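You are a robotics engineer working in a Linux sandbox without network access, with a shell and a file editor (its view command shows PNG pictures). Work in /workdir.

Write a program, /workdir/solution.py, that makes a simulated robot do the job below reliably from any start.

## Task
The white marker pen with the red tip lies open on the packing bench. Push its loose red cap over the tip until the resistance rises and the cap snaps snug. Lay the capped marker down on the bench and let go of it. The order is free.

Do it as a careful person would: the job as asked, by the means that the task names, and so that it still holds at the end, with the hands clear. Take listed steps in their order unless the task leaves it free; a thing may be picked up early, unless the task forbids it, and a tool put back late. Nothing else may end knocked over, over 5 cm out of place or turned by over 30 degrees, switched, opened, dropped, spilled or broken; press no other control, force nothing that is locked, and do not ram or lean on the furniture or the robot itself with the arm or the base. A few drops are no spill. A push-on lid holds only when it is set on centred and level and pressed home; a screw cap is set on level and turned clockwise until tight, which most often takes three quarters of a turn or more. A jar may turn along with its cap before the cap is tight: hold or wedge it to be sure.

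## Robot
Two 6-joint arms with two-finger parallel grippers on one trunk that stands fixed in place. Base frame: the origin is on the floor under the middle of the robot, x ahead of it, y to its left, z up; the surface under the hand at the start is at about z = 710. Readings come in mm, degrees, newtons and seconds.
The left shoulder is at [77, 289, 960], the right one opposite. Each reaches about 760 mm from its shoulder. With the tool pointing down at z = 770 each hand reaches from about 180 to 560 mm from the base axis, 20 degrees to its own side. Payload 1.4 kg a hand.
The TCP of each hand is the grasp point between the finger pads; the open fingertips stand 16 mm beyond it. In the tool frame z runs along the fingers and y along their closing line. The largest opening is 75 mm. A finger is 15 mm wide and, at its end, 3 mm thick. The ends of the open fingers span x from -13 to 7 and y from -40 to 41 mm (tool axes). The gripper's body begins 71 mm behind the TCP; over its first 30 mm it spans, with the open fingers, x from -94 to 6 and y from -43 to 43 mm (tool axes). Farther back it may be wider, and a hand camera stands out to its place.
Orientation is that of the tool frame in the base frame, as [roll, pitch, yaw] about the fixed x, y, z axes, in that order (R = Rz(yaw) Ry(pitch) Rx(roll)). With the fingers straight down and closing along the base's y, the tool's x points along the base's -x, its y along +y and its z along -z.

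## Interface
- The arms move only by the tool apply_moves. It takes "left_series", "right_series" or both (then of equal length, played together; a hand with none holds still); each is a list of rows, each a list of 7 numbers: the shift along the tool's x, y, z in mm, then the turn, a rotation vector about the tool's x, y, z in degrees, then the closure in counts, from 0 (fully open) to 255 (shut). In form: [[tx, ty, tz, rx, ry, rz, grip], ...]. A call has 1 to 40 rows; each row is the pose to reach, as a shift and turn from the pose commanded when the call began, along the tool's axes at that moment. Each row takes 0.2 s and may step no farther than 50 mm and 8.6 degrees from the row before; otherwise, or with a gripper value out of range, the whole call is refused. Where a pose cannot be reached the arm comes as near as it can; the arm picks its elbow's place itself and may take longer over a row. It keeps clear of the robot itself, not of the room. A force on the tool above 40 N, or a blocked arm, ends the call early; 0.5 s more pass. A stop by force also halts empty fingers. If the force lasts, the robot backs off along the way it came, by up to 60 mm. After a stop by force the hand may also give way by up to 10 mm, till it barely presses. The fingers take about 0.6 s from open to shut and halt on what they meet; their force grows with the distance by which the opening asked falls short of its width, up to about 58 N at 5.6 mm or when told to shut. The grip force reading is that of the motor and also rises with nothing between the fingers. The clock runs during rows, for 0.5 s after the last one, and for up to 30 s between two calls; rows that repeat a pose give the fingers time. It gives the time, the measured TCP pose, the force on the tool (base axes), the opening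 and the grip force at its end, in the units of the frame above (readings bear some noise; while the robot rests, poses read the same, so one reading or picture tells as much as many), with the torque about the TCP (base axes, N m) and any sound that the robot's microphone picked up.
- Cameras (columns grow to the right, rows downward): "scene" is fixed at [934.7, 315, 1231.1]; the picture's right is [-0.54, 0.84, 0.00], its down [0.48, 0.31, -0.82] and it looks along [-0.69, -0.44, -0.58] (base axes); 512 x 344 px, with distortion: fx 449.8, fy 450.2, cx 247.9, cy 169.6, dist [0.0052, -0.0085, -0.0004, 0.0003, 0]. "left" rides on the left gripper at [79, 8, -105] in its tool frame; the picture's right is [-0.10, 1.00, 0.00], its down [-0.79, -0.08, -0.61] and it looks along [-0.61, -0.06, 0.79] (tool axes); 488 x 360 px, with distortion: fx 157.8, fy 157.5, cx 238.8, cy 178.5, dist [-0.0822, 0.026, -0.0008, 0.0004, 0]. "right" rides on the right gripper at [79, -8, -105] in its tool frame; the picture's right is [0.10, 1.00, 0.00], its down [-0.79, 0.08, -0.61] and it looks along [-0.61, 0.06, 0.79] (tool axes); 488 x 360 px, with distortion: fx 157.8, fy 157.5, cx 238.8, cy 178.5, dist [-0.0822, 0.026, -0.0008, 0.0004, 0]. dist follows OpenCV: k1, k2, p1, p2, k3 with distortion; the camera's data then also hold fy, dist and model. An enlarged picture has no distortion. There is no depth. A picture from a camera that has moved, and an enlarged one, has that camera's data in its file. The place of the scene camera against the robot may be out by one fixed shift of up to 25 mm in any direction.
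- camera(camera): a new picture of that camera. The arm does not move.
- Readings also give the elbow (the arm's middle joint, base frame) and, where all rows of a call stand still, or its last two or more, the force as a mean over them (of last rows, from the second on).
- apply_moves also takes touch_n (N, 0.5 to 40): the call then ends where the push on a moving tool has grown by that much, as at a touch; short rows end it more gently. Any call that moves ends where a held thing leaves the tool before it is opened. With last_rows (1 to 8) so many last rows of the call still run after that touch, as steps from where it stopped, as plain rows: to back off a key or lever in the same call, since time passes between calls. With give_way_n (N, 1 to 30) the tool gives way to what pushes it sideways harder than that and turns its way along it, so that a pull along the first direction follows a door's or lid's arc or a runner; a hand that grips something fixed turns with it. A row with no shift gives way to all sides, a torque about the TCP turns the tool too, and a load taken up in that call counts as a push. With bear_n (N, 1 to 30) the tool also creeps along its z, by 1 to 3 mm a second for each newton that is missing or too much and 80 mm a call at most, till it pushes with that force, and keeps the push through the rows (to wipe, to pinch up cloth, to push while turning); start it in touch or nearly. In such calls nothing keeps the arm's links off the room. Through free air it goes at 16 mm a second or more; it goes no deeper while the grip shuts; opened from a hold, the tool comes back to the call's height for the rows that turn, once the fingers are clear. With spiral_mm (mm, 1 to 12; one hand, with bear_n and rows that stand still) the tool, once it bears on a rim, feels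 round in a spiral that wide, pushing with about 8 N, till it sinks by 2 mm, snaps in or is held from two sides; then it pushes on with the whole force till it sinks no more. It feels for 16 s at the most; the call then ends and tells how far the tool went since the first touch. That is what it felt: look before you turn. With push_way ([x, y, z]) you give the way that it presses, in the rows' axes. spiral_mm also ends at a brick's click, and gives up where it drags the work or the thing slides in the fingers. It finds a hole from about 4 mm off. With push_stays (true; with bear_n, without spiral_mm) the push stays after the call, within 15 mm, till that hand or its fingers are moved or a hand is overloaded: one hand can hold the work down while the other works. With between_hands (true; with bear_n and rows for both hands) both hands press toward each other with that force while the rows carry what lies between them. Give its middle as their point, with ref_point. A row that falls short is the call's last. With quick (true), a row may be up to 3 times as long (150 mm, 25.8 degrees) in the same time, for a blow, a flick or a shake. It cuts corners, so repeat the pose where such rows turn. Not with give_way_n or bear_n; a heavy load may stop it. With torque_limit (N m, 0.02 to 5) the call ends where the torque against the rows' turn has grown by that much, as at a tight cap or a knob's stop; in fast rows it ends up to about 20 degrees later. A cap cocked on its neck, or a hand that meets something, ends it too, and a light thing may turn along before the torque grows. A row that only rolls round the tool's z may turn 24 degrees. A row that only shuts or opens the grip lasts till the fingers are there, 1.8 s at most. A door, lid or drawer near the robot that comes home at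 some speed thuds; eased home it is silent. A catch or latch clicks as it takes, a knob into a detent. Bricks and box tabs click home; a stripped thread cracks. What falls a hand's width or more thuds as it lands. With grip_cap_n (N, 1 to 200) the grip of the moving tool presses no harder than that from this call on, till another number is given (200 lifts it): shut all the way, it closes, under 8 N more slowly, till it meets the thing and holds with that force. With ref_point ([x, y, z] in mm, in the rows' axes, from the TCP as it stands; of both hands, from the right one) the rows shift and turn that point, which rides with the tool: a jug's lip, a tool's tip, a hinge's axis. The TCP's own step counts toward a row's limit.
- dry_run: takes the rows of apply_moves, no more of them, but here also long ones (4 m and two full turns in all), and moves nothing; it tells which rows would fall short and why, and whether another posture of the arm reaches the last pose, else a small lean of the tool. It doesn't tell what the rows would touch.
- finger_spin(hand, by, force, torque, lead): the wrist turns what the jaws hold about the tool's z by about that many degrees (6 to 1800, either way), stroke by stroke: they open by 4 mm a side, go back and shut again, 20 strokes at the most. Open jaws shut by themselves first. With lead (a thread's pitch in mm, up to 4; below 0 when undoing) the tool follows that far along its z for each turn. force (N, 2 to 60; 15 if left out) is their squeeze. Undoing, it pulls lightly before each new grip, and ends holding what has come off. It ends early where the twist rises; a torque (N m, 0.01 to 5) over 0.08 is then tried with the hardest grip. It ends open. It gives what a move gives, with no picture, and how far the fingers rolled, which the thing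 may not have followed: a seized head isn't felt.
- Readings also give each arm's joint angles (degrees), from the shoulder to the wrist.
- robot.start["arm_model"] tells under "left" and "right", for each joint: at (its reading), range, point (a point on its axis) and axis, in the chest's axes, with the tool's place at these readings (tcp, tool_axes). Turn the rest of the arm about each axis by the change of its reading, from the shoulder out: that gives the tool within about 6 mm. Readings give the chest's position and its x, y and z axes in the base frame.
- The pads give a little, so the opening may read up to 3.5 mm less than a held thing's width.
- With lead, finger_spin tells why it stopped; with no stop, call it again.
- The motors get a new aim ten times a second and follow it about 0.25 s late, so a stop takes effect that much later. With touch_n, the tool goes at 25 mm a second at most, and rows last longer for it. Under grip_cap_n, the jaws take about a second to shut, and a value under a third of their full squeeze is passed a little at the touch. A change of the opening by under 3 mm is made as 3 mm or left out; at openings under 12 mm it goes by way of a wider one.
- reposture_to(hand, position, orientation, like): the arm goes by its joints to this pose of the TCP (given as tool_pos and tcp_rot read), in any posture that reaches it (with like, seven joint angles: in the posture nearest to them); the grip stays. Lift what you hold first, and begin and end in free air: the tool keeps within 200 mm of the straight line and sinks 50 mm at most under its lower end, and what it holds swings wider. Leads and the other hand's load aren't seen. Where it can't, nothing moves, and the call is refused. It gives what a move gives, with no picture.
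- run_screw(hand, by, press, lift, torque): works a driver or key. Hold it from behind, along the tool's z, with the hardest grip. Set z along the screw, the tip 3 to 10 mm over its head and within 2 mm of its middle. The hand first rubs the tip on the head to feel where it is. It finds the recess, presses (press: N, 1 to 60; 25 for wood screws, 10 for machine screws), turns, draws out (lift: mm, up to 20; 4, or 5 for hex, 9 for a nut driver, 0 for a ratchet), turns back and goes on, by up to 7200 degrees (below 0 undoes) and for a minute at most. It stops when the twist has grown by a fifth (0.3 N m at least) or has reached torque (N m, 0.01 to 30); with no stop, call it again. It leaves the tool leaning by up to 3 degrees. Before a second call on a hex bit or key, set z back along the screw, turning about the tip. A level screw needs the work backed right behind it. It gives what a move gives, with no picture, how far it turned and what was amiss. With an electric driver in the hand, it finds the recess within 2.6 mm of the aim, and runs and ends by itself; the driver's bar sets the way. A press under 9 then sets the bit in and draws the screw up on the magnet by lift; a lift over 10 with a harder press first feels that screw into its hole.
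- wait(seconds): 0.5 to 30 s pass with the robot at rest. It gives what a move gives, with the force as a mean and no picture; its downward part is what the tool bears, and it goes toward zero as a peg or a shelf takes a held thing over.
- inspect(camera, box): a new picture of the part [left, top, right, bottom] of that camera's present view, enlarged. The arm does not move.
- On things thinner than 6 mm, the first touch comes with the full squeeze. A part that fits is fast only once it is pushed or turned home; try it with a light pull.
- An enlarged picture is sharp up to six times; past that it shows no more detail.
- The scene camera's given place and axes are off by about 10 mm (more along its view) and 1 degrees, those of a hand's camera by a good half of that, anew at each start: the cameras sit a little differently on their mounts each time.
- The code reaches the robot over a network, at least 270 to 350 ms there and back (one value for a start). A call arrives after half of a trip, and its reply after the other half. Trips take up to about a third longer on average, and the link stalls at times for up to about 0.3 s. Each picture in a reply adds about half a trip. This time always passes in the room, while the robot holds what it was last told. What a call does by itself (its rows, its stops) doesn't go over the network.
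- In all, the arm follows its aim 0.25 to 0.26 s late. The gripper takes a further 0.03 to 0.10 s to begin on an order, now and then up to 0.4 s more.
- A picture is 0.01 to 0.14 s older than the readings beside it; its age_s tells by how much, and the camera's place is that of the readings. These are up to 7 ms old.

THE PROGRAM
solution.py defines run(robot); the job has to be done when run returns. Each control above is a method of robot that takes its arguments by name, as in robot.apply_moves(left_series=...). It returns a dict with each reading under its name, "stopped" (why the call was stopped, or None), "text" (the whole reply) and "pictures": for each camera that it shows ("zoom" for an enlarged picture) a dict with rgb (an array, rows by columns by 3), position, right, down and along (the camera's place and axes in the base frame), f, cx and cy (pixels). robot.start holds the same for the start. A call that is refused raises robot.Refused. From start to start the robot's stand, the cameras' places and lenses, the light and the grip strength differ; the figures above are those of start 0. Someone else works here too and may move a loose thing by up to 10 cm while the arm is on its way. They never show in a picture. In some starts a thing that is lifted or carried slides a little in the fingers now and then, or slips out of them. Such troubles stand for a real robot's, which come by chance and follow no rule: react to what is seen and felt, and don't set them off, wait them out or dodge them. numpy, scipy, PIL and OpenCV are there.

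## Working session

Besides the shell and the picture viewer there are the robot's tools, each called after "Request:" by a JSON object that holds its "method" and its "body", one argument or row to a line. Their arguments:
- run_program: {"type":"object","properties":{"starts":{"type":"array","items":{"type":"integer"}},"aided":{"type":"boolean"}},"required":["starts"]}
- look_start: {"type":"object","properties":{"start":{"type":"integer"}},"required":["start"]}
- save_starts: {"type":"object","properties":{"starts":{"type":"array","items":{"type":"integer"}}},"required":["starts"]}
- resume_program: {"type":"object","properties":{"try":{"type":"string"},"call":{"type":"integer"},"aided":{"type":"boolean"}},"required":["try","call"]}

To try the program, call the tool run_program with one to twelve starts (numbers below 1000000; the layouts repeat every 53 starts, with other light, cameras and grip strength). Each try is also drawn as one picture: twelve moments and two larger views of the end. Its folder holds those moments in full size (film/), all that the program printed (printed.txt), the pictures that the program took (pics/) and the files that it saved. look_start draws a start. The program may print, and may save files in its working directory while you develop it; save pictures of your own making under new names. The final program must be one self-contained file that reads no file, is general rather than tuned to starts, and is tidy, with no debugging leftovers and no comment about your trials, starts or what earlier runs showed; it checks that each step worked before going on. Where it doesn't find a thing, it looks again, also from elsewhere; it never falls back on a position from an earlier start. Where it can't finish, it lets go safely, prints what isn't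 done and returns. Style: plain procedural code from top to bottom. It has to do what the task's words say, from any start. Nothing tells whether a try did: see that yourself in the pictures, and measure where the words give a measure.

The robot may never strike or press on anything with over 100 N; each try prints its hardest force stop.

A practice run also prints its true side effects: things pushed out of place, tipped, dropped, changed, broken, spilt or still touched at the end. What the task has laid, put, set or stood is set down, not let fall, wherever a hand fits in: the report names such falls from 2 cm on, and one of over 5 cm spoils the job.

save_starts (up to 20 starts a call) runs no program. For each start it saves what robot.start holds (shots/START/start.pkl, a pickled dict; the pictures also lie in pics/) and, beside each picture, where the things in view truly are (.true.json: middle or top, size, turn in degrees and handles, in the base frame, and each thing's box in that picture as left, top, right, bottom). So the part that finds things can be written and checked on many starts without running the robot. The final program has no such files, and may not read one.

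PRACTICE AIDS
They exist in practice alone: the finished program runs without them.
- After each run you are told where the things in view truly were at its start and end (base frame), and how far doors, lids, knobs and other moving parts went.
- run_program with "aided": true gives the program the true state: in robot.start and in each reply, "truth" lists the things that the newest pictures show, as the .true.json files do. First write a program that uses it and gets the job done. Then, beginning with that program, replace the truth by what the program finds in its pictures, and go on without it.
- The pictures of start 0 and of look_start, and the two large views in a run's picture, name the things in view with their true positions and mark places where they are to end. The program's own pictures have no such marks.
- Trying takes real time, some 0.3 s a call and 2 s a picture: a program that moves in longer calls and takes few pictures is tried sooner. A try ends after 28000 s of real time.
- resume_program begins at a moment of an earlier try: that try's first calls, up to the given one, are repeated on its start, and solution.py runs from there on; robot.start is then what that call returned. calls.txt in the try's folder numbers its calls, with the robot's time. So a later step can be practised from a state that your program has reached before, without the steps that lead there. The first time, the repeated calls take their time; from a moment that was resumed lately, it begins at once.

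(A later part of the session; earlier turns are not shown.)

Request:
{"method": "run_program", "body": {
  "starts": [4,5,7,8],
  "aided": true
}}

```text
start 4: the program ran to its end; ended at 170 s after 75 calls; force stops 0; side effects: none; picture: runs/011_start4/film.png
truly, at the start (base frame, mm): marker pen middle [601.0, 40.0, 719.0], turned 180.0 degrees; marker cap middle [440.0, 79.0, 733.0], turned 180.0 degrees; paper strip middle [383.0, -265.0, 711.0], its own corners [[388.0, -246.0, 710.0], [373.0, -283.0, 710.0], [378.0, -285.0, 710.0], [393.0, -248.0, 710.0]], 100% lying open; fragile label middle [265.0, -351.0, 713.0], turned -169.0 degrees; small carton middle [403.0, -374.0, 755.0], turned -180.0 degrees; sheet end middle [309.0, -372.0, 712.0], turned to 0.0 degrees (shut -120.0, open 120.0); sheet end middle [306.0, -382.0, 712.0], turned to 0.0 degrees (shut -120.0, open 120.0); fragile label middle [175.0, -369.0, 713.0], turned -169.0 degrees; label sheet middle [226.0, -389.0, 712.0], turned -169.0 degrees; label sheet middle [221.0, -388.0, 712.0], turned -176.0 degrees; small carton middle [522.0, -370.0, 755.0], turned 179.0 degrees; fragile label middle [268.0, -414.0, 712.0], turned -176.0 degrees; sheet end middle [309.0, -422.0, 711.0], turned to 0.0 degrees (shut -120.0, open 120.0); sheet end middle [319.0, -426.0, 710.0], turned to -0.0 degrees (shut -120.0, open 120.0); label sheet middle [224.0, -419.0, 711.0], turned -2.0 degrees; label sheet middle [234.0, -424.0, 710.0], turned -1.0 degrees
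truly, at the end (base frame, mm): marker pen middle [608.0, 39.0, 719.0], turned -166.0 degrees; packing bench top [840.0, -55.0, 710.0], turned 180.0 degrees; small carton middle [403.0, -374.0, 755.0], turned -180.0 degrees; paper strip middle [383.0, -265.0, 711.0], its own corners [[388.0, -246.0, 710.0], [373.0, -283.0, 710.0], [378.0, -285.0, 710.0], [393.0, -248.0, 710.0]], 100% lying open; fragile label middle [265.0, -351.0, 713.0], turned -169.0 degrees; sheet end middle [309.0, -372.0, 712.0], turned to 0.0 degrees (shut -120.0, open 120.0); sheet end middle [306.0, -382.0, 712.0], turned to 0.0 degrees (shut -120.0, open 120.0); label sheet middle [226.0, -389.0, 712.0], turned -169.0 degrees; label sheet middle [221.0, -388.0, 712.0], turned -176.0 degrees; fragile label middle [268.0, -414.0, 712.0], turned -176.0 degrees; sheet end middle [309.0, -422.0, 711.0], turned to 0.0 degrees (shut -120.0, open 120.0); fragile label middle [175.0, -369.0, 713.0], turned -169.0 degrees; sheet end middle [319.0, -426.0, 710.0], turned to -0.0 degrees (shut -120.0, open 120.0); label sheet middle [224.0, -419.0, 711.0], turned -2.0 degrees; label sheet middle [234.0, -424.0, 710.0], turned -1.0 degrees; fragile label middle [268.0, -450.0, 711.0], turned -2.0 degrees
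truly, parts that move: sheet end turns from -120 (shut) to 120 (open) degrees: 0 at the start, 0 to 0 on the way, 0 at the end; sheet end turns from -120 (shut) to 120 (open) degrees: 0 at the start, 0 to 0 on the way, 0 at the end; sheet end turns from -120 (shut) to 120 (open) degrees: 0 at the start, 0 to 0 on the way, 0 at the end; sheet end turns from -120 (shut) to 120 (open) degrees: -0 at the start, -0 to -0 on the way, -0 at the end; sheet end turns from -120 (shut) to 120 (open) degrees: 0 at the start, 0 to 0 on the way, 0 at the end; packing carton right flap turns from -90 (shut) to 60 (open) degrees: 5 at the start, 5 to 5 on the way, 5 at the end; packing carton front flap turns from -90 (shut) to 60 (open) degrees: 6 at the start, 6 to 6 on the way, 6 at the end; sheet end turns from -120 (shut) to 120 (open) degrees: 0 at the start, 0 to 0 on the way, 0 at the end
Done.
calls 75 t 168.8 real 160

start 5: the program ran to its end; ended at 117 s after 48 calls; force stops 0; side effects: red marker/cap is still touched; picture: runs/011_start5/film.png
truly, at the start (base frame, mm): marker pen middle [601.0, -10.0, 719.0], turned 180.0 degrees; packing bench top [840.0, -105.0, 710.0], turned 180.0 degrees; marker cap middle [440.0, 29.0, 733.0], turned 180.0 degrees; paper strip middle [383.0, -315.0, 711.0], its own corners [[388.0, -296.0, 710.0], [373.0, -333.0, 710.0], [378.0, -335.0, 710.0], [393.0, -298.0, 710.0]], 100% lying open; fragile label middle [265.0, -401.0, 713.0], turned -169.0 degrees; small carton middle [403.0, -424.0, 755.0], turned -180.0 degrees; sheet end middle [309.0, -422.0, 712.0], turned to 0.0 degrees (shut -120.0, open 120.0); sheet end middle [306.0, -432.0, 712.0], turned to 0.0 degrees (shut -120.0, open 120.0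); fragile label middle [175.0, -419.0, 713.0], turned -169.0 degrees; label sheet middle [226.0, -439.0, 712.0], turned -169.0 degrees; label sheet middle [221.0, -438.0, 712.0], turned -176.0 degrees; small carton middle [522.0, -420.0, 755.0], turned 179.0 degrees
truly, at the end (base frame, mm): marker pen middle [601.0, -10.0, 719.0], turned 180.0 degrees; packing bench top [840.0, -105.0, 710.0], turned 180.0 degrees; marker cap middle [398.0, -127.0, 782.0], turned 170.0 degrees; paper strip middle [383.0, -315.0, 711.0], its own corners [[388.0, -296.0, 710.0], [373.0, -333.0, 710.0], [378.0, -335.0, 710.0], [393.0, -298.0, 710.0]], 100% lying open; small carton middle [403.0, -424.0, 755.0], turned -180.0 degrees; fragile label middle [265.0, -401.0, 713.0], turned -169.0 degrees; small carton middle [522.0, -420.0, 755.0], turned 179.0 degrees; label sheet middle [226.0, -439.0, 712.0], turned -169.0 degrees; label sheet middle [221.0, -438.0, 712.0], turned -176.0 degrees; fragile label middle [175.0, -419.0, 713.0], turned -169.0 degrees; small carton middle [634.0, -421.0, 755.0], turned 179.0 degrees; sheet end middle [136.0, -444.0, 712.0], turned to 0.0 degrees (shut -120.0, open 120.0); sheet end middle [143.0, -456.0, 712.0], turned to 0.0 degrees (shut -120.0, open 120.0); fragile label middle [177.0, -497.0, 711.0], turned -2.0 degrees
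truly, parts that move: sheet end turns from -120 (shut) to 120 (open) degrees: 0 at the start, 0 to 0 on the way, 0 at the end; sheet end turns from -120 (shut) to 120 (open) degrees: 0 at the start, 0 to 0 on the way, 0 at the end; sheet end turns from -120 (shut) to 120 (open) degrees: 0 at the start, 0 to 0 on the way, 0 at the end; sheet end turns from -120 (shut) to 120 (open) degrees: 0 at the start, 0 to 0 on the way, 0 at the end; packing carton right flap turns from -90 (shut) to 60 (open) degrees: 5 at the start, 5 to 5 on the way, 5 at the end; packing carton front flap turns from -90 (shut) to 60 (open) degrees: 6 at the start, 6 to 6 on the way, 6 at the end
! pen not picked
! pen not picked
! pen not picked
! pen not picked
! pen not picked
! pen not picked
Not done.
calls 48 t 116.7 real 88

start 7: the program ran to its end; ended at 153 s after 67 calls; force stops 0; side effects: none; picture: runs/011_start7/film.png
truly, at the start (base frame, mm): marker pen middle [601.0, 40.0, 719.0], turned 180.0 degrees; packing bench top [840.0, -55.0, 710.0], turned 180.0 degrees; marker cap middle [440.0, 79.0, 733.0], turned 180.0 degrees; paper strip middle [383.0, -265.0, 711.0], its own corners [[388.0, -246.0, 710.0], [373.0, -283.0, 710.0], [378.0, -285.0, 710.0], [393.0, -248.0, 710.0]], 100% lying open; fragile label middle [265.0, -351.0, 713.0], turned -169.0 degrees; small carton middle [403.0, -374.0, 755.0], turned -180.0 degrees; sheet end middle [309.0, -372.0, 712.0], turned to 0.0 degrees (shut -120.0, open 120.0); fragile label middle [175.0, -369.0, 713.0], turned -169.0 degrees; sheet end middle [306.0, -382.0, 712.0], turned to 0.0 degrees (shut -120.0, open 120.0); label sheet middle [226.0, -389.0, 712.0], turned -169.0 degrees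; label sheet middle [221.0, -388.0, 712.0], turned -176.0 degrees; sheet end middle [136.0, -394.0, 712.0], turned to 0.0 degrees (shut -120.0, open 120.0); label sheet middle [224.0, -419.0, 711.0], turned -2.0 degrees
truly, at the end (base frame, mm): marker pen middle [602.0, 40.0, 719.0], turned -170.0 degrees; packing bench top [840.0, -55.0, 710.0], turned 180.0 degrees; small carton middle [403.0, -374.0, 755.0], turned -180.0 degrees; paper strip middle [383.0, -265.0, 711.0], its own corners [[388.0, -246.0, 710.0], [373.0, -283.0, 710.0], [378.0, -285.0, 710.0], [393.0, -248.0, 710.0]], 100% lying open; fragile label middle [265.0, -351.0, 713.0], turned -169.0 degrees; sheet end middle [309.0, -372.0, 712.0], turned to 0.0 degrees (shut -120.0, open 120.0); sheet end middle [306.0, -382.0, 712.0], turned to 0.0 degrees (shut -120.0, open 120.0); label sheet middle [226.0, -389.0, 712.0], turned -169.0 degrees; label sheet middle [221.0, -388.0, 712.0], turned -176.0 degrees; fragile label middle [268.0, -414.0, 712.0], turned -176.0 degrees; sheet end middle [309.0, -422.0, 711.0], turned to 0.0 degrees (shut -120.0, open 120.0); fragile label middle [175.0, -369.0, 713.0], turned -169.0 degrees; sheet end middle [319.0, -426.0, 710.0], turned to -0.0 degrees (shut -120.0, open 120.0); label sheet middle [224.0, -419.0, 711.0], turned -2.0 degrees; label sheet middle [234.0, -424.0, 710.0], turned -1.0 degrees; fragile label middle [268.0, -450.0, 711.0], turned -2.0 degrees
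truly, parts that move: sheet end turns from -120 (shut) to 120 (open) degrees: 0 at the start, 0 to 0 on the way, 0 at the end; sheet end turns from -120 (shut) to 120 (open) degrees: 0 at the start, 0 to 0 on the way, 0 at the end; sheet end turns from -120 (shut) to 120 (open) degrees: 0 at the start, 0 to 0 on the way, 0 at the end; sheet end turns from -120 (shut) to 120 (open) degrees: 0 at the start, 0 to 0 on the way, 0 at the end; sheet end turns from -120 (shut) to 120 (open) degrees: -0 at the start, -0 to -0 on the way, -0 at the end; packing carton right flap turns from -90 (shut) to 60 (open) degrees: 5 at the start, 5 to 5 on the way, 5 at the end; sheet end turns from -120 (shut) to 120 (open) degrees: 0 at the start, 0 to 0 on the way, 0 at the end; packing carton front flap turns from -90 (shut) to 60 (open) degrees: 6 at the start, 6 to 6 on the way, 6 at the end
Done.
calls 67 t 151.5 real 140

start 8: the program ran to its end; ended at 114 s after 48 calls; force stops 0; side effects: red marker/cap is still touched; picture: runs/011_start8/film.png
truly, at the start (base frame, mm): marker pen middle [601.0, -10.0, 719.0], turned 180.0 degrees; packing bench top [840.0, -105.0, 710.0], turned 180.0 degrees; marker cap middle [440.0, 29.0, 733.0], turned 180.0 degrees; paper strip middle [383.0, -315.0, 711.0], its own corners [[388.0, -296.0, 710.0], [373.0, -333.0, 710.0], [378.0, -335.0, 710.0], [393.0, -298.0, 710.0]], 100% lying open; small carton middle [403.0, -424.0, 755.0], turned -180.0 degrees; fragile label middle [265.0, -401.0, 713.0], turned -169.0 degrees; sheet end middle [309.0, -422.0, 712.0], turned to 0.0 degrees (shut -120.0, open 120.0); sheet end middle [306.0, -432.0, 712.0], turned to 0.0 degrees (shut -120.0, open 120.0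); fragile label middle [175.0, -419.0, 713.0], turned -169.0 degrees; label sheet middle [226.0, -439.0, 712.0], turned -169.0 degrees; label sheet middle [221.0, -438.0, 712.0], turned -176.0 degrees; small carton middle [522.0, -420.0, 755.0], turned 179.0 degrees; fragile label middle [268.0, -464.0, 712.0], turned -176.0 degrees; sheet end middle [309.0, -472.0, 711.0], turned to 0.0 degrees (shut -120.0, open 120.0); sheet end middle [319.0, -476.0, 710.0], turned to -0.0 degrees (shut -120.0, open 120.0); label sheet middle [224.0, -469.0, 711.0], turned -2.0 degrees
truly, at the end (base frame, mm): marker pen middle [601.0, -10.0, 719.0], turned 180.0 degrees; packing bench top [840.0, -105.0, 710.0], turned 180.0 degrees; marker cap middle [397.0, -135.0, 776.0], turned 170.0 degrees; paper strip middle [383.0, -315.0, 711.0], its own corners [[388.0, -296.0, 710.0], [373.0, -333.0, 710.0], [378.0, -335.0, 710.0], [393.0, -298.0, 710.0]], 100% lying open; small carton middle [403.0, -424.0, 755.0], turned -180.0 degrees; fragile label middle [265.0, -401.0, 713.0], turned -169.0 degrees; sheet end middle [309.0, -422.0, 712.0], turned to 0.0 degrees (shut -120.0, open 120.0); small carton middle [522.0, -420.0, 755.0], turned 179.0 degrees; label sheet middle [226.0, -439.0, 712.0], turned -169.0 degrees; label sheet middle [221.0, -438.0, 712.0], turned -176.0 degrees; fragile label middle [175.0, -419.0, 713.0], turned -169.0 degrees; small carton middle [634.0, -421.0, 755.0], turned 179.0 degrees; label sheet middle [224.0, -469.0, 711.0], turned -2.0 degrees; label sheet middle [234.0, -474.0, 710.0], turned -1.0 degrees; fragile label middle [268.0, -500.0, 711.0], turned -2.0 degrees; sheet end middle [136.0, -444.0, 712.0], turned to 0.0 degrees (shut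 -120.0, open 120.0)
truly, parts that move: sheet end turns from -120 (shut) to 120 (open) degrees: 0 at the start, 0 to 0 on the way, 0 at the end; sheet end turns from -120 (shut) to 120 (open) degrees: 0 at the start, 0 to 0 on the way, 0 at the end; sheet end turns from -120 (shut) to 120 (open) degrees: 0 at the start, 0 to 0 on the way, 0 at the end; sheet end turns from -120 (shut) to 120 (open) degrees: -0 at the start, -0 to -0 on the way, -0 at the end; packing carton right flap turns from -90 (shut) to 60 (open) degrees: 5 at the start, 5 to 5 on the way, 5 at the end; sheet end turns from -120 (shut) to 120 (open) degrees: 0 at the start, 0 to 0 on the way, 0 at the end; sheet end turns from -120 (shut) to 120 (open) degrees: 0 at the start, 0 to 0 on the way, 0 at the end
! pen not picked
! pen not picked
! pen not picked
! pen not picked
! pen not picked
! pen not picked
Not done.
calls 48 t 113.6 real 91
```

```bash
cd /workdir && ls && wc -l src/*.py tail.py && cat build.sh && cat src/a_head.py src/b_geom.py
```

```text
an3.py
asm.py
build.sh
dev.py
e1.py
e2.py
e3.py
e4.py
final.py
kin.py
lib0.py
m.png
m2.png
m_h.png
m_scene.png
m_z.png
mo.py
mont.py
ov.py
pics
reach.py
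runs
shots
solution.py
src
start0
t1.py
t2.py
t3.py
t4.py
t5.py
t6.py
t7.py
t8.py
tab.py
tail.py
tc.sh
tips0.py
tj.sh
   16 src/a_head.py
  103 src/b_geom.py
  253 src/c_vision.py
  206 src/d_robot.py
   92 src/e_find.py
  149 src/f_pick.py
  226 src/g_join.py
   38 src/h_run.py
  146 tail.py
 1229 total
#!/bin/sh
cd /workdir
cat src/*.py > final.py
if [ "$1" = final ]; then cp final.py solution.py; else cat final.py tail.py > solution.py; fi
python3 -c "import ast;ast.parse(open('/workdir/solution.py').read())"
"""Caps the marker: one hand holds the pen, the other pushes the cap on, then the pen is laid down.

Lengths are in mm, angles in degrees. A pose is a pair (position, rotation matrix). The z axis of
the pen runs from its butt to its tip, that of the cap from its closed end to its mouth.
"""
import itertools

import cv2
import numpy as np
from scipy.spatial.transform import Rotation

HANDS = ("left", "right")
UP = np.array([0.0, 0.0, 1.0])
BENCH_Z = 710.0

state = {}


# ---------------------------------------------------------------- geometry

def unit(v):
    v = np.asarray(v, float)
    return v / np.maximum(np.linalg.norm(v, axis=-1, keepdims=True), 1e-9)


def turn(vector):
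    return Rotation.from_rotvec(vector, degrees=True).as_matrix()


def turn_of(matrix):
    return Rotation.from_matrix(matrix).as_rotvec(degrees=True)


def turn_onto(a, b):
    """Rotation vector of the shortest turn from direction a to direction b."""
    axis = np.cross(a, b)
    return unit(axis) * np.degrees(np.arctan2(np.linalg.norm(axis), np.dot(a, b)))


def heading(azimuth, elevation=0.0):
    a, e = np.radians(azimuth), np.radians(elevation)
    return np.array([np.cos(a) * np.cos(e), np.sin(a) * np.cos(e), np.sin(e)])


def frame_along(z, x_hint=UP):
    z = unit(z)
    y = np.cross(z, x_hint)
    y = unit(y if np.linalg.norm(y) > 1e-3 else np.cross(z, [1.0, 0.0, 0.0]))
    return np.column_stack([np.cross(y, z), y, z])


def compose(a, b):
    return a[0] + a[1] @ b[0], a[1] @ b[1]


def inverse(a):
    return -a[1].T @ a[0], a[1].T


def along(pose, distance):
    return pose[0] + distance * pose[1][:, 2]


def tool_rotation(azimuth, lean, roll=0.0):
    """Fingers down, leaning towards the azimuth (which lowers the camera), then rolled about it."""
    return turn([0, 0, azimuth]) @ turn([roll, 0, 0]) @ turn([0, -lean, 0]) @ np.diag([-1.0, 1.0, -1.0])


# ---------------------------------------------------------------- arm model

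JOINTS = [0, 1, 3, 4, 5, 6]


def load_arm(start, hand):
    model = start["arm_model"][hand]
    chest, axes = np.array(start["chest position"]), np.array(start["chest axes"]).T
    return {"at": np.array(model["at"])[JOINTS],
            "range": np.array(model["range"])[JOINTS].T,
            "axis": unit(np.array(model["axis"])[JOINTS] @ axes.T),
            "point": np.array(model["point"])[JOINTS] @ axes.T + chest,
            "tcp": axes @ model["tcp"] + chest,
            "rotation": Rotation.from_matrix(axes @ np.array(model["tool_axes"]).T).as_matrix()}


def forward(hand, q):
    """Tool positions, rotations, Jacobians (per radian) and joint points for rows of joint angles."""
    arm, q = state[hand], np.atleast_2d(q)
    rotation, shift = np.tile(np.eye(3), (len(q), 1, 1)), np.zeros((len(q), 3))
    axes, points = [], []
    for axis, point, angle in zip(arm["axis"], arm["point"], (q - arm["at"]).T):
        axes.append(rotation @ axis)
        points.append(rotation @ point + shift)
        rotation = rotation @ turn(np.outer(angle, axis))
        shift = points[-1] - rotation @ point
    tcp = rotation @ arm["tcp"] + shift
    axes, points = np.stack(axes, 1), np.stack(points, 1)
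    jacobian = np.concatenate([np.cross(axes, tcp[:, None] - points), axes], 2).transpose(0, 2, 1)
    return tcp, rotation @ arm["rotation"], jacobian, points


def pose_at(hand, q):
    position, rotation = forward(hand, q)[:2]
    return position[0], rotation[0]


def solve_joints(hand, poses, seed, rounds=25):
    """Joint angles for each pose, and by how much each is missed."""
    positions, rotations = np.array([p[0] for p in poses]), np.array([p[1] for p in poses])
    q = np.tile(np.array(seed, float), (len(poses), 1))
    weight = np.array([1, 1, 1, 200, 200, 200.0])
    for _ in range(rounds):
        position, rotation, jacobian, _ = forward(hand, q)
        miss = np.c_[positions - position, np.radians(turn_of(rotations @ rotation.transpose(0, 2, 1)))] * weight
        jacobian = jacobian * weight[:, None]
        normal = jacobian.transpose(0, 2, 1) @ jacobian + 150 * np.eye(6)
        step = np.degrees(np.linalg.solve(normal, jacobian.transpose(0, 2, 1) @ miss[..., None])[..., 0])
        step *= 25 / np.maximum(np.abs(step).max(1, keepdims=True), 25)
        q = np.clip(q + step, *state[hand]["range"])
    return q, np.linalg.norm(miss, axis=1)
```

```bash
cd /workdir && cat src/c_vision.py src/d_robot.py
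```

```text
# ---------------------------------------------------------------- shapes and their outlines in a picture

PEN_LENGTH, SHOULDER, PEN_RADIUS = 119.0, 89.0, 9.2
CAP_LENGTH, CAP_RADIUS = 46.0, 9.1
LENGTH = {"pen": PEN_LENGTH, "cap": CAP_LENGTH, "capped pen": SHOULDER + CAP_LENGTH, "open fingers": 0.0}
FULL_OPENING = 75.0


def revolve(profile):
    angles = np.radians(np.arange(0, 360, 10))
    return np.array([[r * np.cos(a), r * np.sin(a), z] for z, r in profile for a in angles])


FINGER = np.array([[5.5, 0, 16], [5.8, 2.8, 16.8], [-5, 0, 16], [-46, 0, -30], [6.5, 0, -30], [6.5, 10.7, -30]])
BARREL = revolve([(8, PEN_RADIUS), (SHOULDER, PEN_RADIUS)])
BUTT = revolve([(0, 7.7), (1.5, PEN_RADIUS), (8, PEN_RADIUS)])
CAP_END = revolve([(0, 7.5)])
CAP_BODY = revolve([(0, 7.5), (3, 8.5), (6, CAP_RADIUS), (CAP_LENGTH, CAP_RADIUS)])
PARTS = {
    "pen": [BUTT, revolve([(SHOULDER, 6.35), (102.5, 6.35), (111, 3.7)]),
            revolve([(111, 2.0), (116, 2.0), (PEN_LENGTH, 0.6)])],
    "cap": [CAP_BODY, np.array(list(itertools.product((8, 11.5), (-2.5, 2.5), (4.5, 37))))],
    "capped pen": [BUTT, [0, 0, SHOULDER + CAP_LENGTH] - CAP_BODY],
    "open fingers": [(FINGER + [0, FULL_OPENING / 2, 0]) * [1, side, 1] for side in (-1, 1)]}


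def barrel_of(things):
    return things.get("pen", things.get("capped pen"))


def project(view, points):
    local = (np.asarray(points) - view["pose"][0]) @ view["pose"][1]
    return view["centre"] + view["f"] * local[..., :2] / np.maximum(local[..., 2:], 1.0)


def ray(view, pixel):
    return view["pose"][1] @ unit(np.append((np.asarray(pixel) - view["centre"]) / view["f"], 1.0))


def hull_distance(view, pose, part, pixels):
    """Signed distance in pixels to the outline of a convex part; negative inside."""
    corners = cv2.convexHull(project(view, pose[0] + part @ pose[1].T).astype(np.float32))[:, 0].astype(float)
    sides = np.roll(corners, -1, 0) - corners
    normals = unit(np.c_[sides[:, 1], -sides[:, 0]])
    return (pixels @ normals.T - (corners * normals).sum(1)).max(1)


def outline_distances(view, things, pixels):
    """Signed distances of pixels to what the things show of red, and of white."""
    barrel = white = red = np.full(len(pixels), 1e4)
    pen = barrel_of(things)
    if pen is not None:
        barrel = white = hull_distance(view, pen, BARREL, pixels)
        camera_z = (view["pose"][0] - pen[0]) @ pen[1][:, 2]
    for name, pose in things.items():
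        for part in PARTS[name]:
            distance = hull_distance(view, pose, part, pixels)
            if pen is not None and (camera_z < 8 if part is BUTT else camera_z > SHOULDER):
                white = np.maximum(white, -distance)
            else:
                distance = np.maximum(distance, -barrel)
            red = np.minimum(red, distance)
    return red, white


def colour_masks(rgb, blur):
    r, g, b = cv2.GaussianBlur(rgb.astype(np.float32), (0, 0), blur).transpose(2, 0, 1)
    redness = (r - np.maximum(g, b)) / (r + g + 8)
    count, labels = cv2.connectedComponents((redness > 0.24).astype(np.uint8))
    strong = np.bincount(labels[redness > 0.36], minlength=count) > 0.2 * np.bincount(labels.ravel())
    red = strong[labels] & (labels > 0)
    white = (b > 0.7 * np.maximum(r, g)) & (g > 0.35 * np.median(g))
    return red, white & ~red


def sharpen(rgb, points, normals, inward, outward):
    """Moves each point along its normal onto the steepest change of colour."""
    inside = ((points > 8) & (points < np.array(rgb.shape[1::-1]) - 9)).all(1)
    points, normals = points[inside], normals[inside]
    if not len(points):
        return points, normals
    offsets = np.arange(-inward - 0.5, outward + 0.51, 0.25)
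    image = cv2.GaussianBlur(rgb.astype(np.float32), (0, 0), 0.8)
    profile = 0
    for side in (-1.5, 0, 1.5):
        at = (points + side * normals[:, ::-1] * [1, -1])[:, None] + offsets[:, None] * normals[:, None]
        profile = profile + cv2.remap(image, at.astype(np.float32), None, cv2.INTER_LINEAR)
    offsets = offsets[2:-2]
    change = np.linalg.norm(profile[:, 4:] - profile[:, :-4], axis=2) * np.exp(-(offsets - offsets.mean()) ** 2 / 24)
    return points + offsets[change.argmax(1), None] * normals, normals


def border(rgb, mask):
    """Edge points around a mask, and their outward normals."""
    mask = cv2.morphologyEx(mask.astype(np.uint8), cv2.MORPH_OPEN, np.ones((3, 3), np.uint8))
    contours = [c[:, 0] for c in cv2.findContours(mask, cv2.RETR_EXTERNAL, cv2.CHAIN_APPROX_NONE)[0] if len(c) > 24]
    if not contours:
        return np.zeros((0, 2)), np.zeros((0, 2))
    points = np.vstack(contours).astype(float)
    tangents = unit(np.vstack([np.roll(c, -3, 0) - np.roll(c, 3, 0) for c in contours]))
    every = max(2, len(points) // 300)
    return sharpen(rgb, points[::every], tangents[::every, ::-1] * [-1, 1], 2.5, 4.5)


def barrel_border(view, pen):
    """Edge points along both sides of the white barrel, sought near where the pose puts them."""
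    axis = pen[0] + np.outer(np.arange(12, SHOULDER - 3, 2.0), pen[1][:, 2])
    sideways = unit(np.cross(pen[1][:, 2], view["pose"][0] - pen[0]))
    facing = np.cross(sideways, pen[1][:, 2])
    cosine = min(PEN_RADIUS / ((view["pose"][0] - pen[0]) @ facing), 0.99)
    points, normals = [], []
    for side in (-1, 1):
        line = project(view, axis + PEN_RADIUS * (cosine * facing + side * np.sqrt(1 - cosine ** 2) * sideways))
        normal = unit(line[-1] - line[0])[::-1] * [1, -1]
        points.append(line)
        normals.append(np.tile(normal * np.sign(normal @ (line[0] - project(view, axis[0]))), (len(line), 1)))
    points, normals = sharpen(view["rgb"], np.vstack(points), np.vstack(normals), 4, 4)
    keep = sample(view["white"], points - 7 * normals)
    return points[keep], normals[keep]


def sample(mask, pixels):
    """The mask's values at the pixels; False outside the picture."""
    pixels = np.round(pixels).astype(int)
    clipped = np.clip(pixels, 0, np.array(mask.shape[::-1]) - 1)
    return mask[clipped[..., 1], clipped[..., 0]] & (pixels == clipped).all(-1)


def make_view(picture, pose):
    rgb, f, centre = picture["rgb"], picture["f"], np.array([picture["cx"], picture["cy"]])
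    if "dist" in picture:
        given = np.array([[f, 0, centre[0]], [0, picture.get("fy", f), centre[1]], [0, 0, 1]])
        ideal = np.array([[f, 0, centre[0]], [0, f, centre[1]], [0, 0, 1]])
        rgb = cv2.undistort(rgb, given, np.array(picture["dist"]), None, ideal)
    red, white = colour_masks(rgb, 0.5 if "dist" in picture else 1.0)
    return {"pose": pose, "f": f, "centre": centre, "rgb": rgb, "red": red, "white": white,
            "edges": [border(rgb, red), (np.zeros((0, 2)), np.zeros((0, 2)))]}


def nudge(pose, change, pivot):
    rotation = turn(change[3:])
    return pivot + rotation @ (pose[0] - pivot) + change[:3], rotation @ pose[1]


def edge_misses(view, things):
    """How far each edge point is off the outline, and whether it faces the same way as the outline."""
    (red, red_normals), (white, white_normals) = view["edges"]
    points, normals = np.vstack([red, white]), np.vstack([red_normals, white_normals])
    pixels = np.vstack([points, points + normals])
    is_red = np.arange(len(points)) < len(red)
    miss, ahead = np.where(is_red, *np.reshape(outline_distances(view, things, pixels), (2, 2, -1)))
    cap = things.get("cap")
    if cap is not None and (view["pose"][0] - cap[0]) @ cap[1][:, 2] < 0:
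        # The glossy end of the cap often mirrors grey, so the red may stop at its rim.
        rim, rim_ahead = -hull_distance(view, cap, CAP_END, pixels).reshape(2, -1)
        at_rim = is_red & (rim_ahead - rim > 0.6) & ((np.abs(rim) < np.abs(miss)) | (ahead - miss < 0.6))
        miss, ahead = np.where(at_rim, [rim, rim_ahead], [miss, ahead])
    return miss, ahead - miss > 0.6


def fit(views, things, spreads, reach=30.0, rounds=12):
    """Moves the things until their outlines lie on the edges in the views.

    The spreads say how far each thing may stray from its given pose (shift, tilt, roll), and reach
    from how many pixels away an edge may pull at first. All views but the first may move too.
    Gives the new poses and the moved views."""
    pivots = {name: along(pose, LENGTH[name] / 2) for name, pose in things.items()}
    middle = np.mean(list(pivots.values()), 0)
    spread = np.concatenate([np.repeat(spreads[name], (3, 2, 1)) for name in things]
                            + [np.repeat((25.0, 5.0), 3)] * (len(views) - 1))

    def placed(x):
        x = x.reshape(-1, 6)
        moved = {}
        for (name, pose), c in zip(things.items(), x):
            rolled = pose[0], pose[1] @ turn([0, 0, c[5]])
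            moved[name] = nudge(rolled, np.r_[c[:3], pose[1][:, :2] @ c[3:5]], pivots[name])
        return moved, views[:1] + [dict(v, pose=nudge(v["pose"], c, middle))
                                   for v, c in zip(views[1:], x[len(things):])]

    def misses(x):
        moved, seen = placed(x)
        return np.concatenate([edge_misses(v, moved) for v in seen], 1)

    x = np.zeros(len(spread))
    for scale in np.r_[np.geomspace(reach, 1.0, rounds - 2), 1.0, 1.0]:
        miss, facing = misses(x)
        weight = facing / (1 + (miss / scale) ** 2) ** 2 / (2.0 * scale) ** 2
        slopes = np.column_stack([(misses(x + 0.1 * e)[0] - miss) / 0.1 for e in np.eye(len(x))])
        weight *= np.abs(slopes).max(1) < 20
        normal = slopes.T @ (weight[:, None] * slopes) + np.diag(spread ** -2.0)
        step = np.linalg.solve(normal, slopes.T @ (weight * miss) + x / spread ** 2)
        x -= step / max(1.0, np.abs(step).max() / 12)
    return placed(x)


def support(view, things):
    """How many edge points lie on the things' outline; the nearer, the more each counts."""
    miss, facing = edge_misses(view, things)
    return float(np.sum(facing / (1 + miss ** 2)))


def overlap(view, things, name, first_part=0):
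    """The share of a thing's red parts that is red in the view, less any red just around them."""
    pose, parts = things[name], PARTS[name][first_part:]
    corners = project(view, pose[0] + np.vstack(parts) @ pose[1].T)
    pitch = max(1.0, np.ptp(corners, axis=0).max() / 90)
    low = np.maximum(corners.min(0) - 6 * pitch, -200)
    high = np.minimum(corners.max(0) + 6 * pitch, np.array(view["red"].shape[::-1]) + 200)
    if (high - low < 2 * pitch).any():
        return 0.0
    pixels = np.stack(np.meshgrid(*[np.arange(a, b, pitch) for a, b in zip(low, high)]), -1).reshape(-1, 2)
    everything = outline_distances(view, things, pixels)[0]
    own = np.min([hull_distance(view, pose, part, pixels) for part in parts], 0)
    seen = sample(view["red"], pixels)
    expected = (own < 0) & (everything < 0)
    stray = seen & (everything > 1) & (own < 4 * pitch)
    return float(np.sum(seen & expected) / max(1, expected.sum() + stray.sum()))


def polish(views, things, spreads):
    """Refines a close fit, now with the edges of the white barrel too."""
    if barrel_of(things) is not None:
        views = [dict(v, edges=[v["edges"][0], barrel_border(v, barrel_of(things))]) for v in views]
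    return fit(views, things, spreads, 3.0, 6)


def with_clip(view, cap, spread):
    """Fits the cap with its clip at several places around it and keeps the best."""
    tries = [fit([view], {"cap": (cap[0], cap[1] @ turn([0, 0, roll]))}, {"cap": spread}, 6.0, 7)[0]
             for roll in range(0, 360, 45)]
    return max(tries, key=lambda things: support(view, things))["cap"]


def slide_onto_red(view, things, names):
    """Shifts the named things across the view to where their red parts best cover the red in it."""
    red = view["red"][::3, ::3].astype(np.float32)
    rows, columns = red.shape
    pixels = 3.0 * np.stack(np.meshgrid(np.arange(columns), np.arange(rows)), -1).reshape(-1, 2)
    others = {name: pose for name, pose in things.items() if name not in names}
    if others:
        red *= outline_distances(view, others, pixels)[0].reshape(red.shape) > 4
    distance = outline_distances(view, {name: things[name] for name in names}, pixels)[0].reshape(red.shape)
    template = cv2.GaussianBlur((distance < 0) - 0.6 * ((distance >= 0) & (distance < 9)), (0, 0), 1.5)
    pad = 60
    match = cv2.matchTemplate(np.pad(red, pad), template.astype(np.float32), cv2.TM_CCORR)
    shift = 3.0 * (np.array(cv2.minMaxLoc(match)[3]) - pad)
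    middle = np.mean([along(things[name], LENGTH[name] / 2) for name in names], 0)
    depth = (middle - view["pose"][0]) @ view["pose"][1][:, 2]
    move = view["pose"][1][:, :2] @ shift * depth / view["f"]
    return {name: (pose[0] + move * (name in names), pose[1]) for name, pose in things.items()}


# ---------------------------------------------------------------- moving

STIFFNESS = np.array([80.0, 80.0, 80.0, 10.0, 10.0, 10.0])   # of each joint, N m per radian
PLAY = np.array([0.15, 0.65, 0.3, 0.3, 0.35, 0.3])           # how far friction makes each joint trail

# Balls (centre in the tool frame, radius) that enclose fingers, camera, rack and motor.
HAND_BALLS = np.array([[0, 0, 4, 12], [-12, 0, -22, 24], [-30, 0, -52, 40], [86, 0, -114, 16], [45, 0, -120, 10],
                       [-78, 32, -80, 20], [-78, -32, -80, 20], [-10, 32, -80, 20], [-10, -32, -80, 20],
                       [-44, 0, -120, 42], [-44, 0, -166, 45]], float)


def read(reply):
    for hand in HANDS:
        arm = state[hand]
        rotation = Rotation.from_euler("xyz", reply[hand + "_tcp_rot"], degrees=True).as_matrix()
        arm["pose"] = np.array(reply[hand + "_tool_pos"], float), rotation
        arm["q"] = solve_joints(hand, [arm["pose"]], np.array(reply[hand + "_joint angles"])[JOINTS], 3)[0][0]
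        arm["width"] = reply[hand + "_width"]
        arm["force"] = np.array(reply[hand + "_wrist_force"])
    return reply


def balls(hand, q, loaded=True):
    """Centres (for each row of joint angles) and radii of balls around the hand, the arm and what it holds."""
    position, rotation, _, points = forward(hand, q)
    local, radii = HAND_BALLS[:, :3], HAND_BALLS[:, 3]
    for name, pose in state[hand]["holds"].items() if loaded else ():
        local = np.vstack([local, [along(pose, z) for z in np.linspace(8, LENGTH[name] - 8, 5)]])
        radii = np.r_[radii, [9.0] * 5]
    forearm = np.stack([points[:, 2] + share * (points[:, 3] - points[:, 2]) for share in (0.25, 0.5, 0.75, 1)], 1)
    return (np.concatenate([forearm, position[:, None] + local @ rotation.transpose(0, 2, 1)], 1),
            np.r_[[42.0] * 4, radii])


def height(hand, q):
    """Height of the lowest part over the bench, or over the goods that line its right side."""
    centres, radii = balls(hand, q)
    goods = np.clip(2 * (radii - 230 - centres[..., 1]), 0, 90)
    return (centres[..., 2] - radii - goods).min(1) - BENCH_Z


def room_between(q_left, q_right, loaded=True):
    """Least distance between the two arms, for every pair of their rows of joint angles."""
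    (a, a_radii), (b, b_radii) = balls("left", q_left, loaded), balls("right", q_right, loaded)
    distances = np.linalg.norm(a[:, None, :, None] - b[None, :, None], axis=-1) - a_radii[:, None] - b_radii
    return distances.min((2, 3))


def joint_margin(hand, q):
    """Distance to the nearest joint limit; the elbow's limit is the stretched arm."""
    low, high = state[hand]["range"]
    return np.minimum(q - low - [0, 0, 12, 0, 0, 0], high - q).min(-1)


def play_rows(robot, paths, **options):
    """Sends joint commands, a list of equal length for each moving hand, as rows of tool poses."""
    for first in range(0, len(next(iter(paths.values()))), 40):
        series = {}
        for hand, path in paths.items():
            arm = state[hand]
            back = inverse(pose_at(hand, arm["q"] + arm["lead"]))
            steps = [compose(back, pose) for pose in zip(*forward(hand, path[first:first + 40])[:2])]
            series[hand + "_series"] = [[*map(float, p), *map(float, turn_of(r)), arm["grip"]] for p, r in steps]
        reply = read(robot.apply_moves(**series, **options))
        for hand, path in paths.items():
            state[hand]["lead"] = path[:first + 40][-1] - state[hand]["q"]
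        if reply["stopped"]:
            for hand in paths:
                state[hand]["lead"] = np.zeros(6)
            return False
    return True


def spread_out(hand, stations, pace):
    """Joint commands through the stations, about pace mm apart and slower at both ends."""
    fine = np.vstack([np.linspace(a, b, 20, endpoint=False) for a, b in zip(stations, stations[1:])] + [stations[-1]])
    position, rotation = forward(hand, fine)[:2]
    turns = np.linalg.norm(turn_of(rotation[1:] @ rotation[:-1].transpose(0, 2, 1)), axis=1)
    lengths = np.maximum(np.linalg.norm(np.diff(position, axis=0), axis=1), 5 * turns)
    way = np.r_[0, np.cumsum(lengths + 1e-6)]
    share = np.linspace(0, 1, int(np.ceil(1.3 * way[-1] / pace)) + 1)[1:]
    share -= 0.3 * np.sin(2 * np.pi * share) / (2 * np.pi)
    return np.column_stack([np.interp(share * way[-1], way, joint) for joint in fine.T])


def move(robot, hand, stations, pace=25.0, **options):
    """Moves through free air along joint stations, taking up each joint's play first."""
    arm = state[hand]
    arm["lead"] = np.clip(arm["lead"], -PLAY, PLAY)
    before = arm["q"]
    last_leg = stations[-1] - (stations[-2] if len(stations) > 1 else before)
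    lead = np.where(np.abs(last_leg) > 0.06, np.sign(last_leg) * PLAY, arm["lead"])
    path = np.vstack([before, spread_out(hand, [before, *stations], pace), stations[-1]]) + lead
    arrived = play_rows(robot, {hand: path}, **options)
    if arrived:
        follows = (arm["q"] - before) * np.sign(last_leg) > 0.1
        arm["lead"] = np.where(follows, lead, arm["lead"])
    return arrived


def joints_for(hand, pose):
    return solve_joints(hand, [pose], state[hand]["q"])[0][0]


def reach(robot, hand, pose, tolerance=3.0, tries=3, pace=15.0):
    """Goes to a nearby pose and corrects until the readings agree with it."""
    q = joints_for(hand, pose)
    for _ in range(tries):
        if not move(robot, hand, [q], pace):
            return False
        if np.linalg.norm(state[hand]["pose"][0] - pose_at(hand, q)[0]) < tolerance:
            break
    return True


def raised(hand, q, clearance):
    position, rotation = pose_at(hand, q)
    rise = max(0.0, clearance - height(hand, q)[0])
    return solve_joints(hand, [(position + rise * UP, rotation)], q)[0][0]


def travel(robot, hand, q, clearance=60.0):
    """Goes to a far posture: up from the bench, across, and down again."""
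    now = state[hand]["q"]
    for extra in range(0, 160, 20):
        stations = [raised(hand, end, clearance + extra) for end in (now, q)]
        if height(hand, np.linspace(*stations, 15)).min() > clearance - 8:
            break
    return move(robot, hand, stations + [q] * bool(np.abs(q - stations[1]).max() > 0.5))


def closure(opening):
    return int(round(255 * (1 - opening / FULL_OPENING)))


def set_grip(robot, hand, opening, force=200, rows=3):
    state[hand]["grip"] = closure(opening)
    command = state[hand]["q"] + state[hand]["lead"]
    play_rows(robot, {hand: np.tile(command, (rows, 1))}, grip_cap_n=force)


# ---------------------------------------------------------------- cameras

def picture_pose(picture):
    axes = np.array([picture["right"], picture["down"], picture["along"]]).T
    return np.array(picture["position"], float), Rotation.from_matrix(axes).as_matrix()


def camera_pose(camera):
    if camera == "scene":
        return state["scene"]["pose"]
    return compose(state[camera]["pose"], state[camera]["mount"])


def wide_view(robot, camera):
    return make_view(robot.camera(camera=camera)["pictures"][camera], camera_pose(camera))


def close_view(robot, camera, points, margin):
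    """An enlarged view of the points and of margin mm around them."""
    lens, pose = state[camera]["lens"], camera_pose(camera)
    local = (np.array(points) - pose[0]) @ pose[1]
    local = np.vstack([local + [x * margin, y * margin, 0] for x in (-1, 1) for y in (-1, 1)])
    flat = np.clip(local[:, :2] / np.maximum(local[:, 2:], 20), -1.5, 1.5)
    square = (flat ** 2).sum(1, keepdims=True)
    k1, k2 = lens.get("dist", (0, 0))[:2]
    pixels = [lens["cx"], lens["cy"]] + lens["f"] * flat * (1 + k1 * square + k2 * square ** 2)
    size = np.array(lens["rgb"].shape[1::-1])
    half = size * np.clip((np.ptp(pixels, axis=0) / size).max(), 1 / 6, 1) / 2
    middle = np.clip((pixels.min(0) + pixels.max(0)) / 2, half, size - half)
    box = [int(round(v)) for v in (*(middle - half), *(middle + half))]
    return make_view(robot.inspect(camera=camera, box=box)["pictures"]["zoom"], pose)


def ends(things):
    return [along(pose, z) for name, pose in things.items() for z in (0, LENGTH[name])]


def calibrate(robot, hand):
    """Finds where the hand's camera really sits from the outline of the open fingertips."""
    arm = state[hand]
    tips = [arm["pose"][0] + arm["pose"][1] @ [5, side * FULL_OPENING / 2, 10] for side in (-1, 1)]
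    view = dict(close_view(robot, hand, tips, 22), pose=arm["mount"])
    brightness = cv2.GaussianBlur(view["rgb"].max(2).astype(np.float32), (0, 0), 1.0)
    view["edges"][0] = border(view["rgb"], (brightness < 0.5 * np.percentile(brightness, 60)) & ~view["red"])
    tries = [fit([view], {"open fingers": (np.array([x, 0.0, -x]), np.eye(3))}, {"open fingers": (5, 0.3, 0.3)},
                 15.0)[0] for x in (0, -5, 5)]
    best = max(tries, key=lambda things: support(view, things))
    if support(view, best) < 0.25 * len(view["edges"][0][0]) or np.linalg.norm(best["open fingers"][0]) > 18:
        return False
    arm["mount"] = compose(inverse(best["open fingers"]), arm["mount"])
    return True


def set_up(robot):
    state.clear()
    for hand in HANDS:
        state[hand] = dict(load_arm(robot.start, hand), lead=np.zeros(6), grip=0, holds={})
    read(robot.start)
    pictures = robot.start["pictures"]
    state["scene"] = {"lens": pictures["scene"], "pose": picture_pose(pictures["scene"])}
    for hand in HANDS:
        state[hand]["lens"] = pictures[hand]
        state[hand]["mount"] = compose(inverse(state[hand]["pose"]), picture_pose(pictures[hand]))
```

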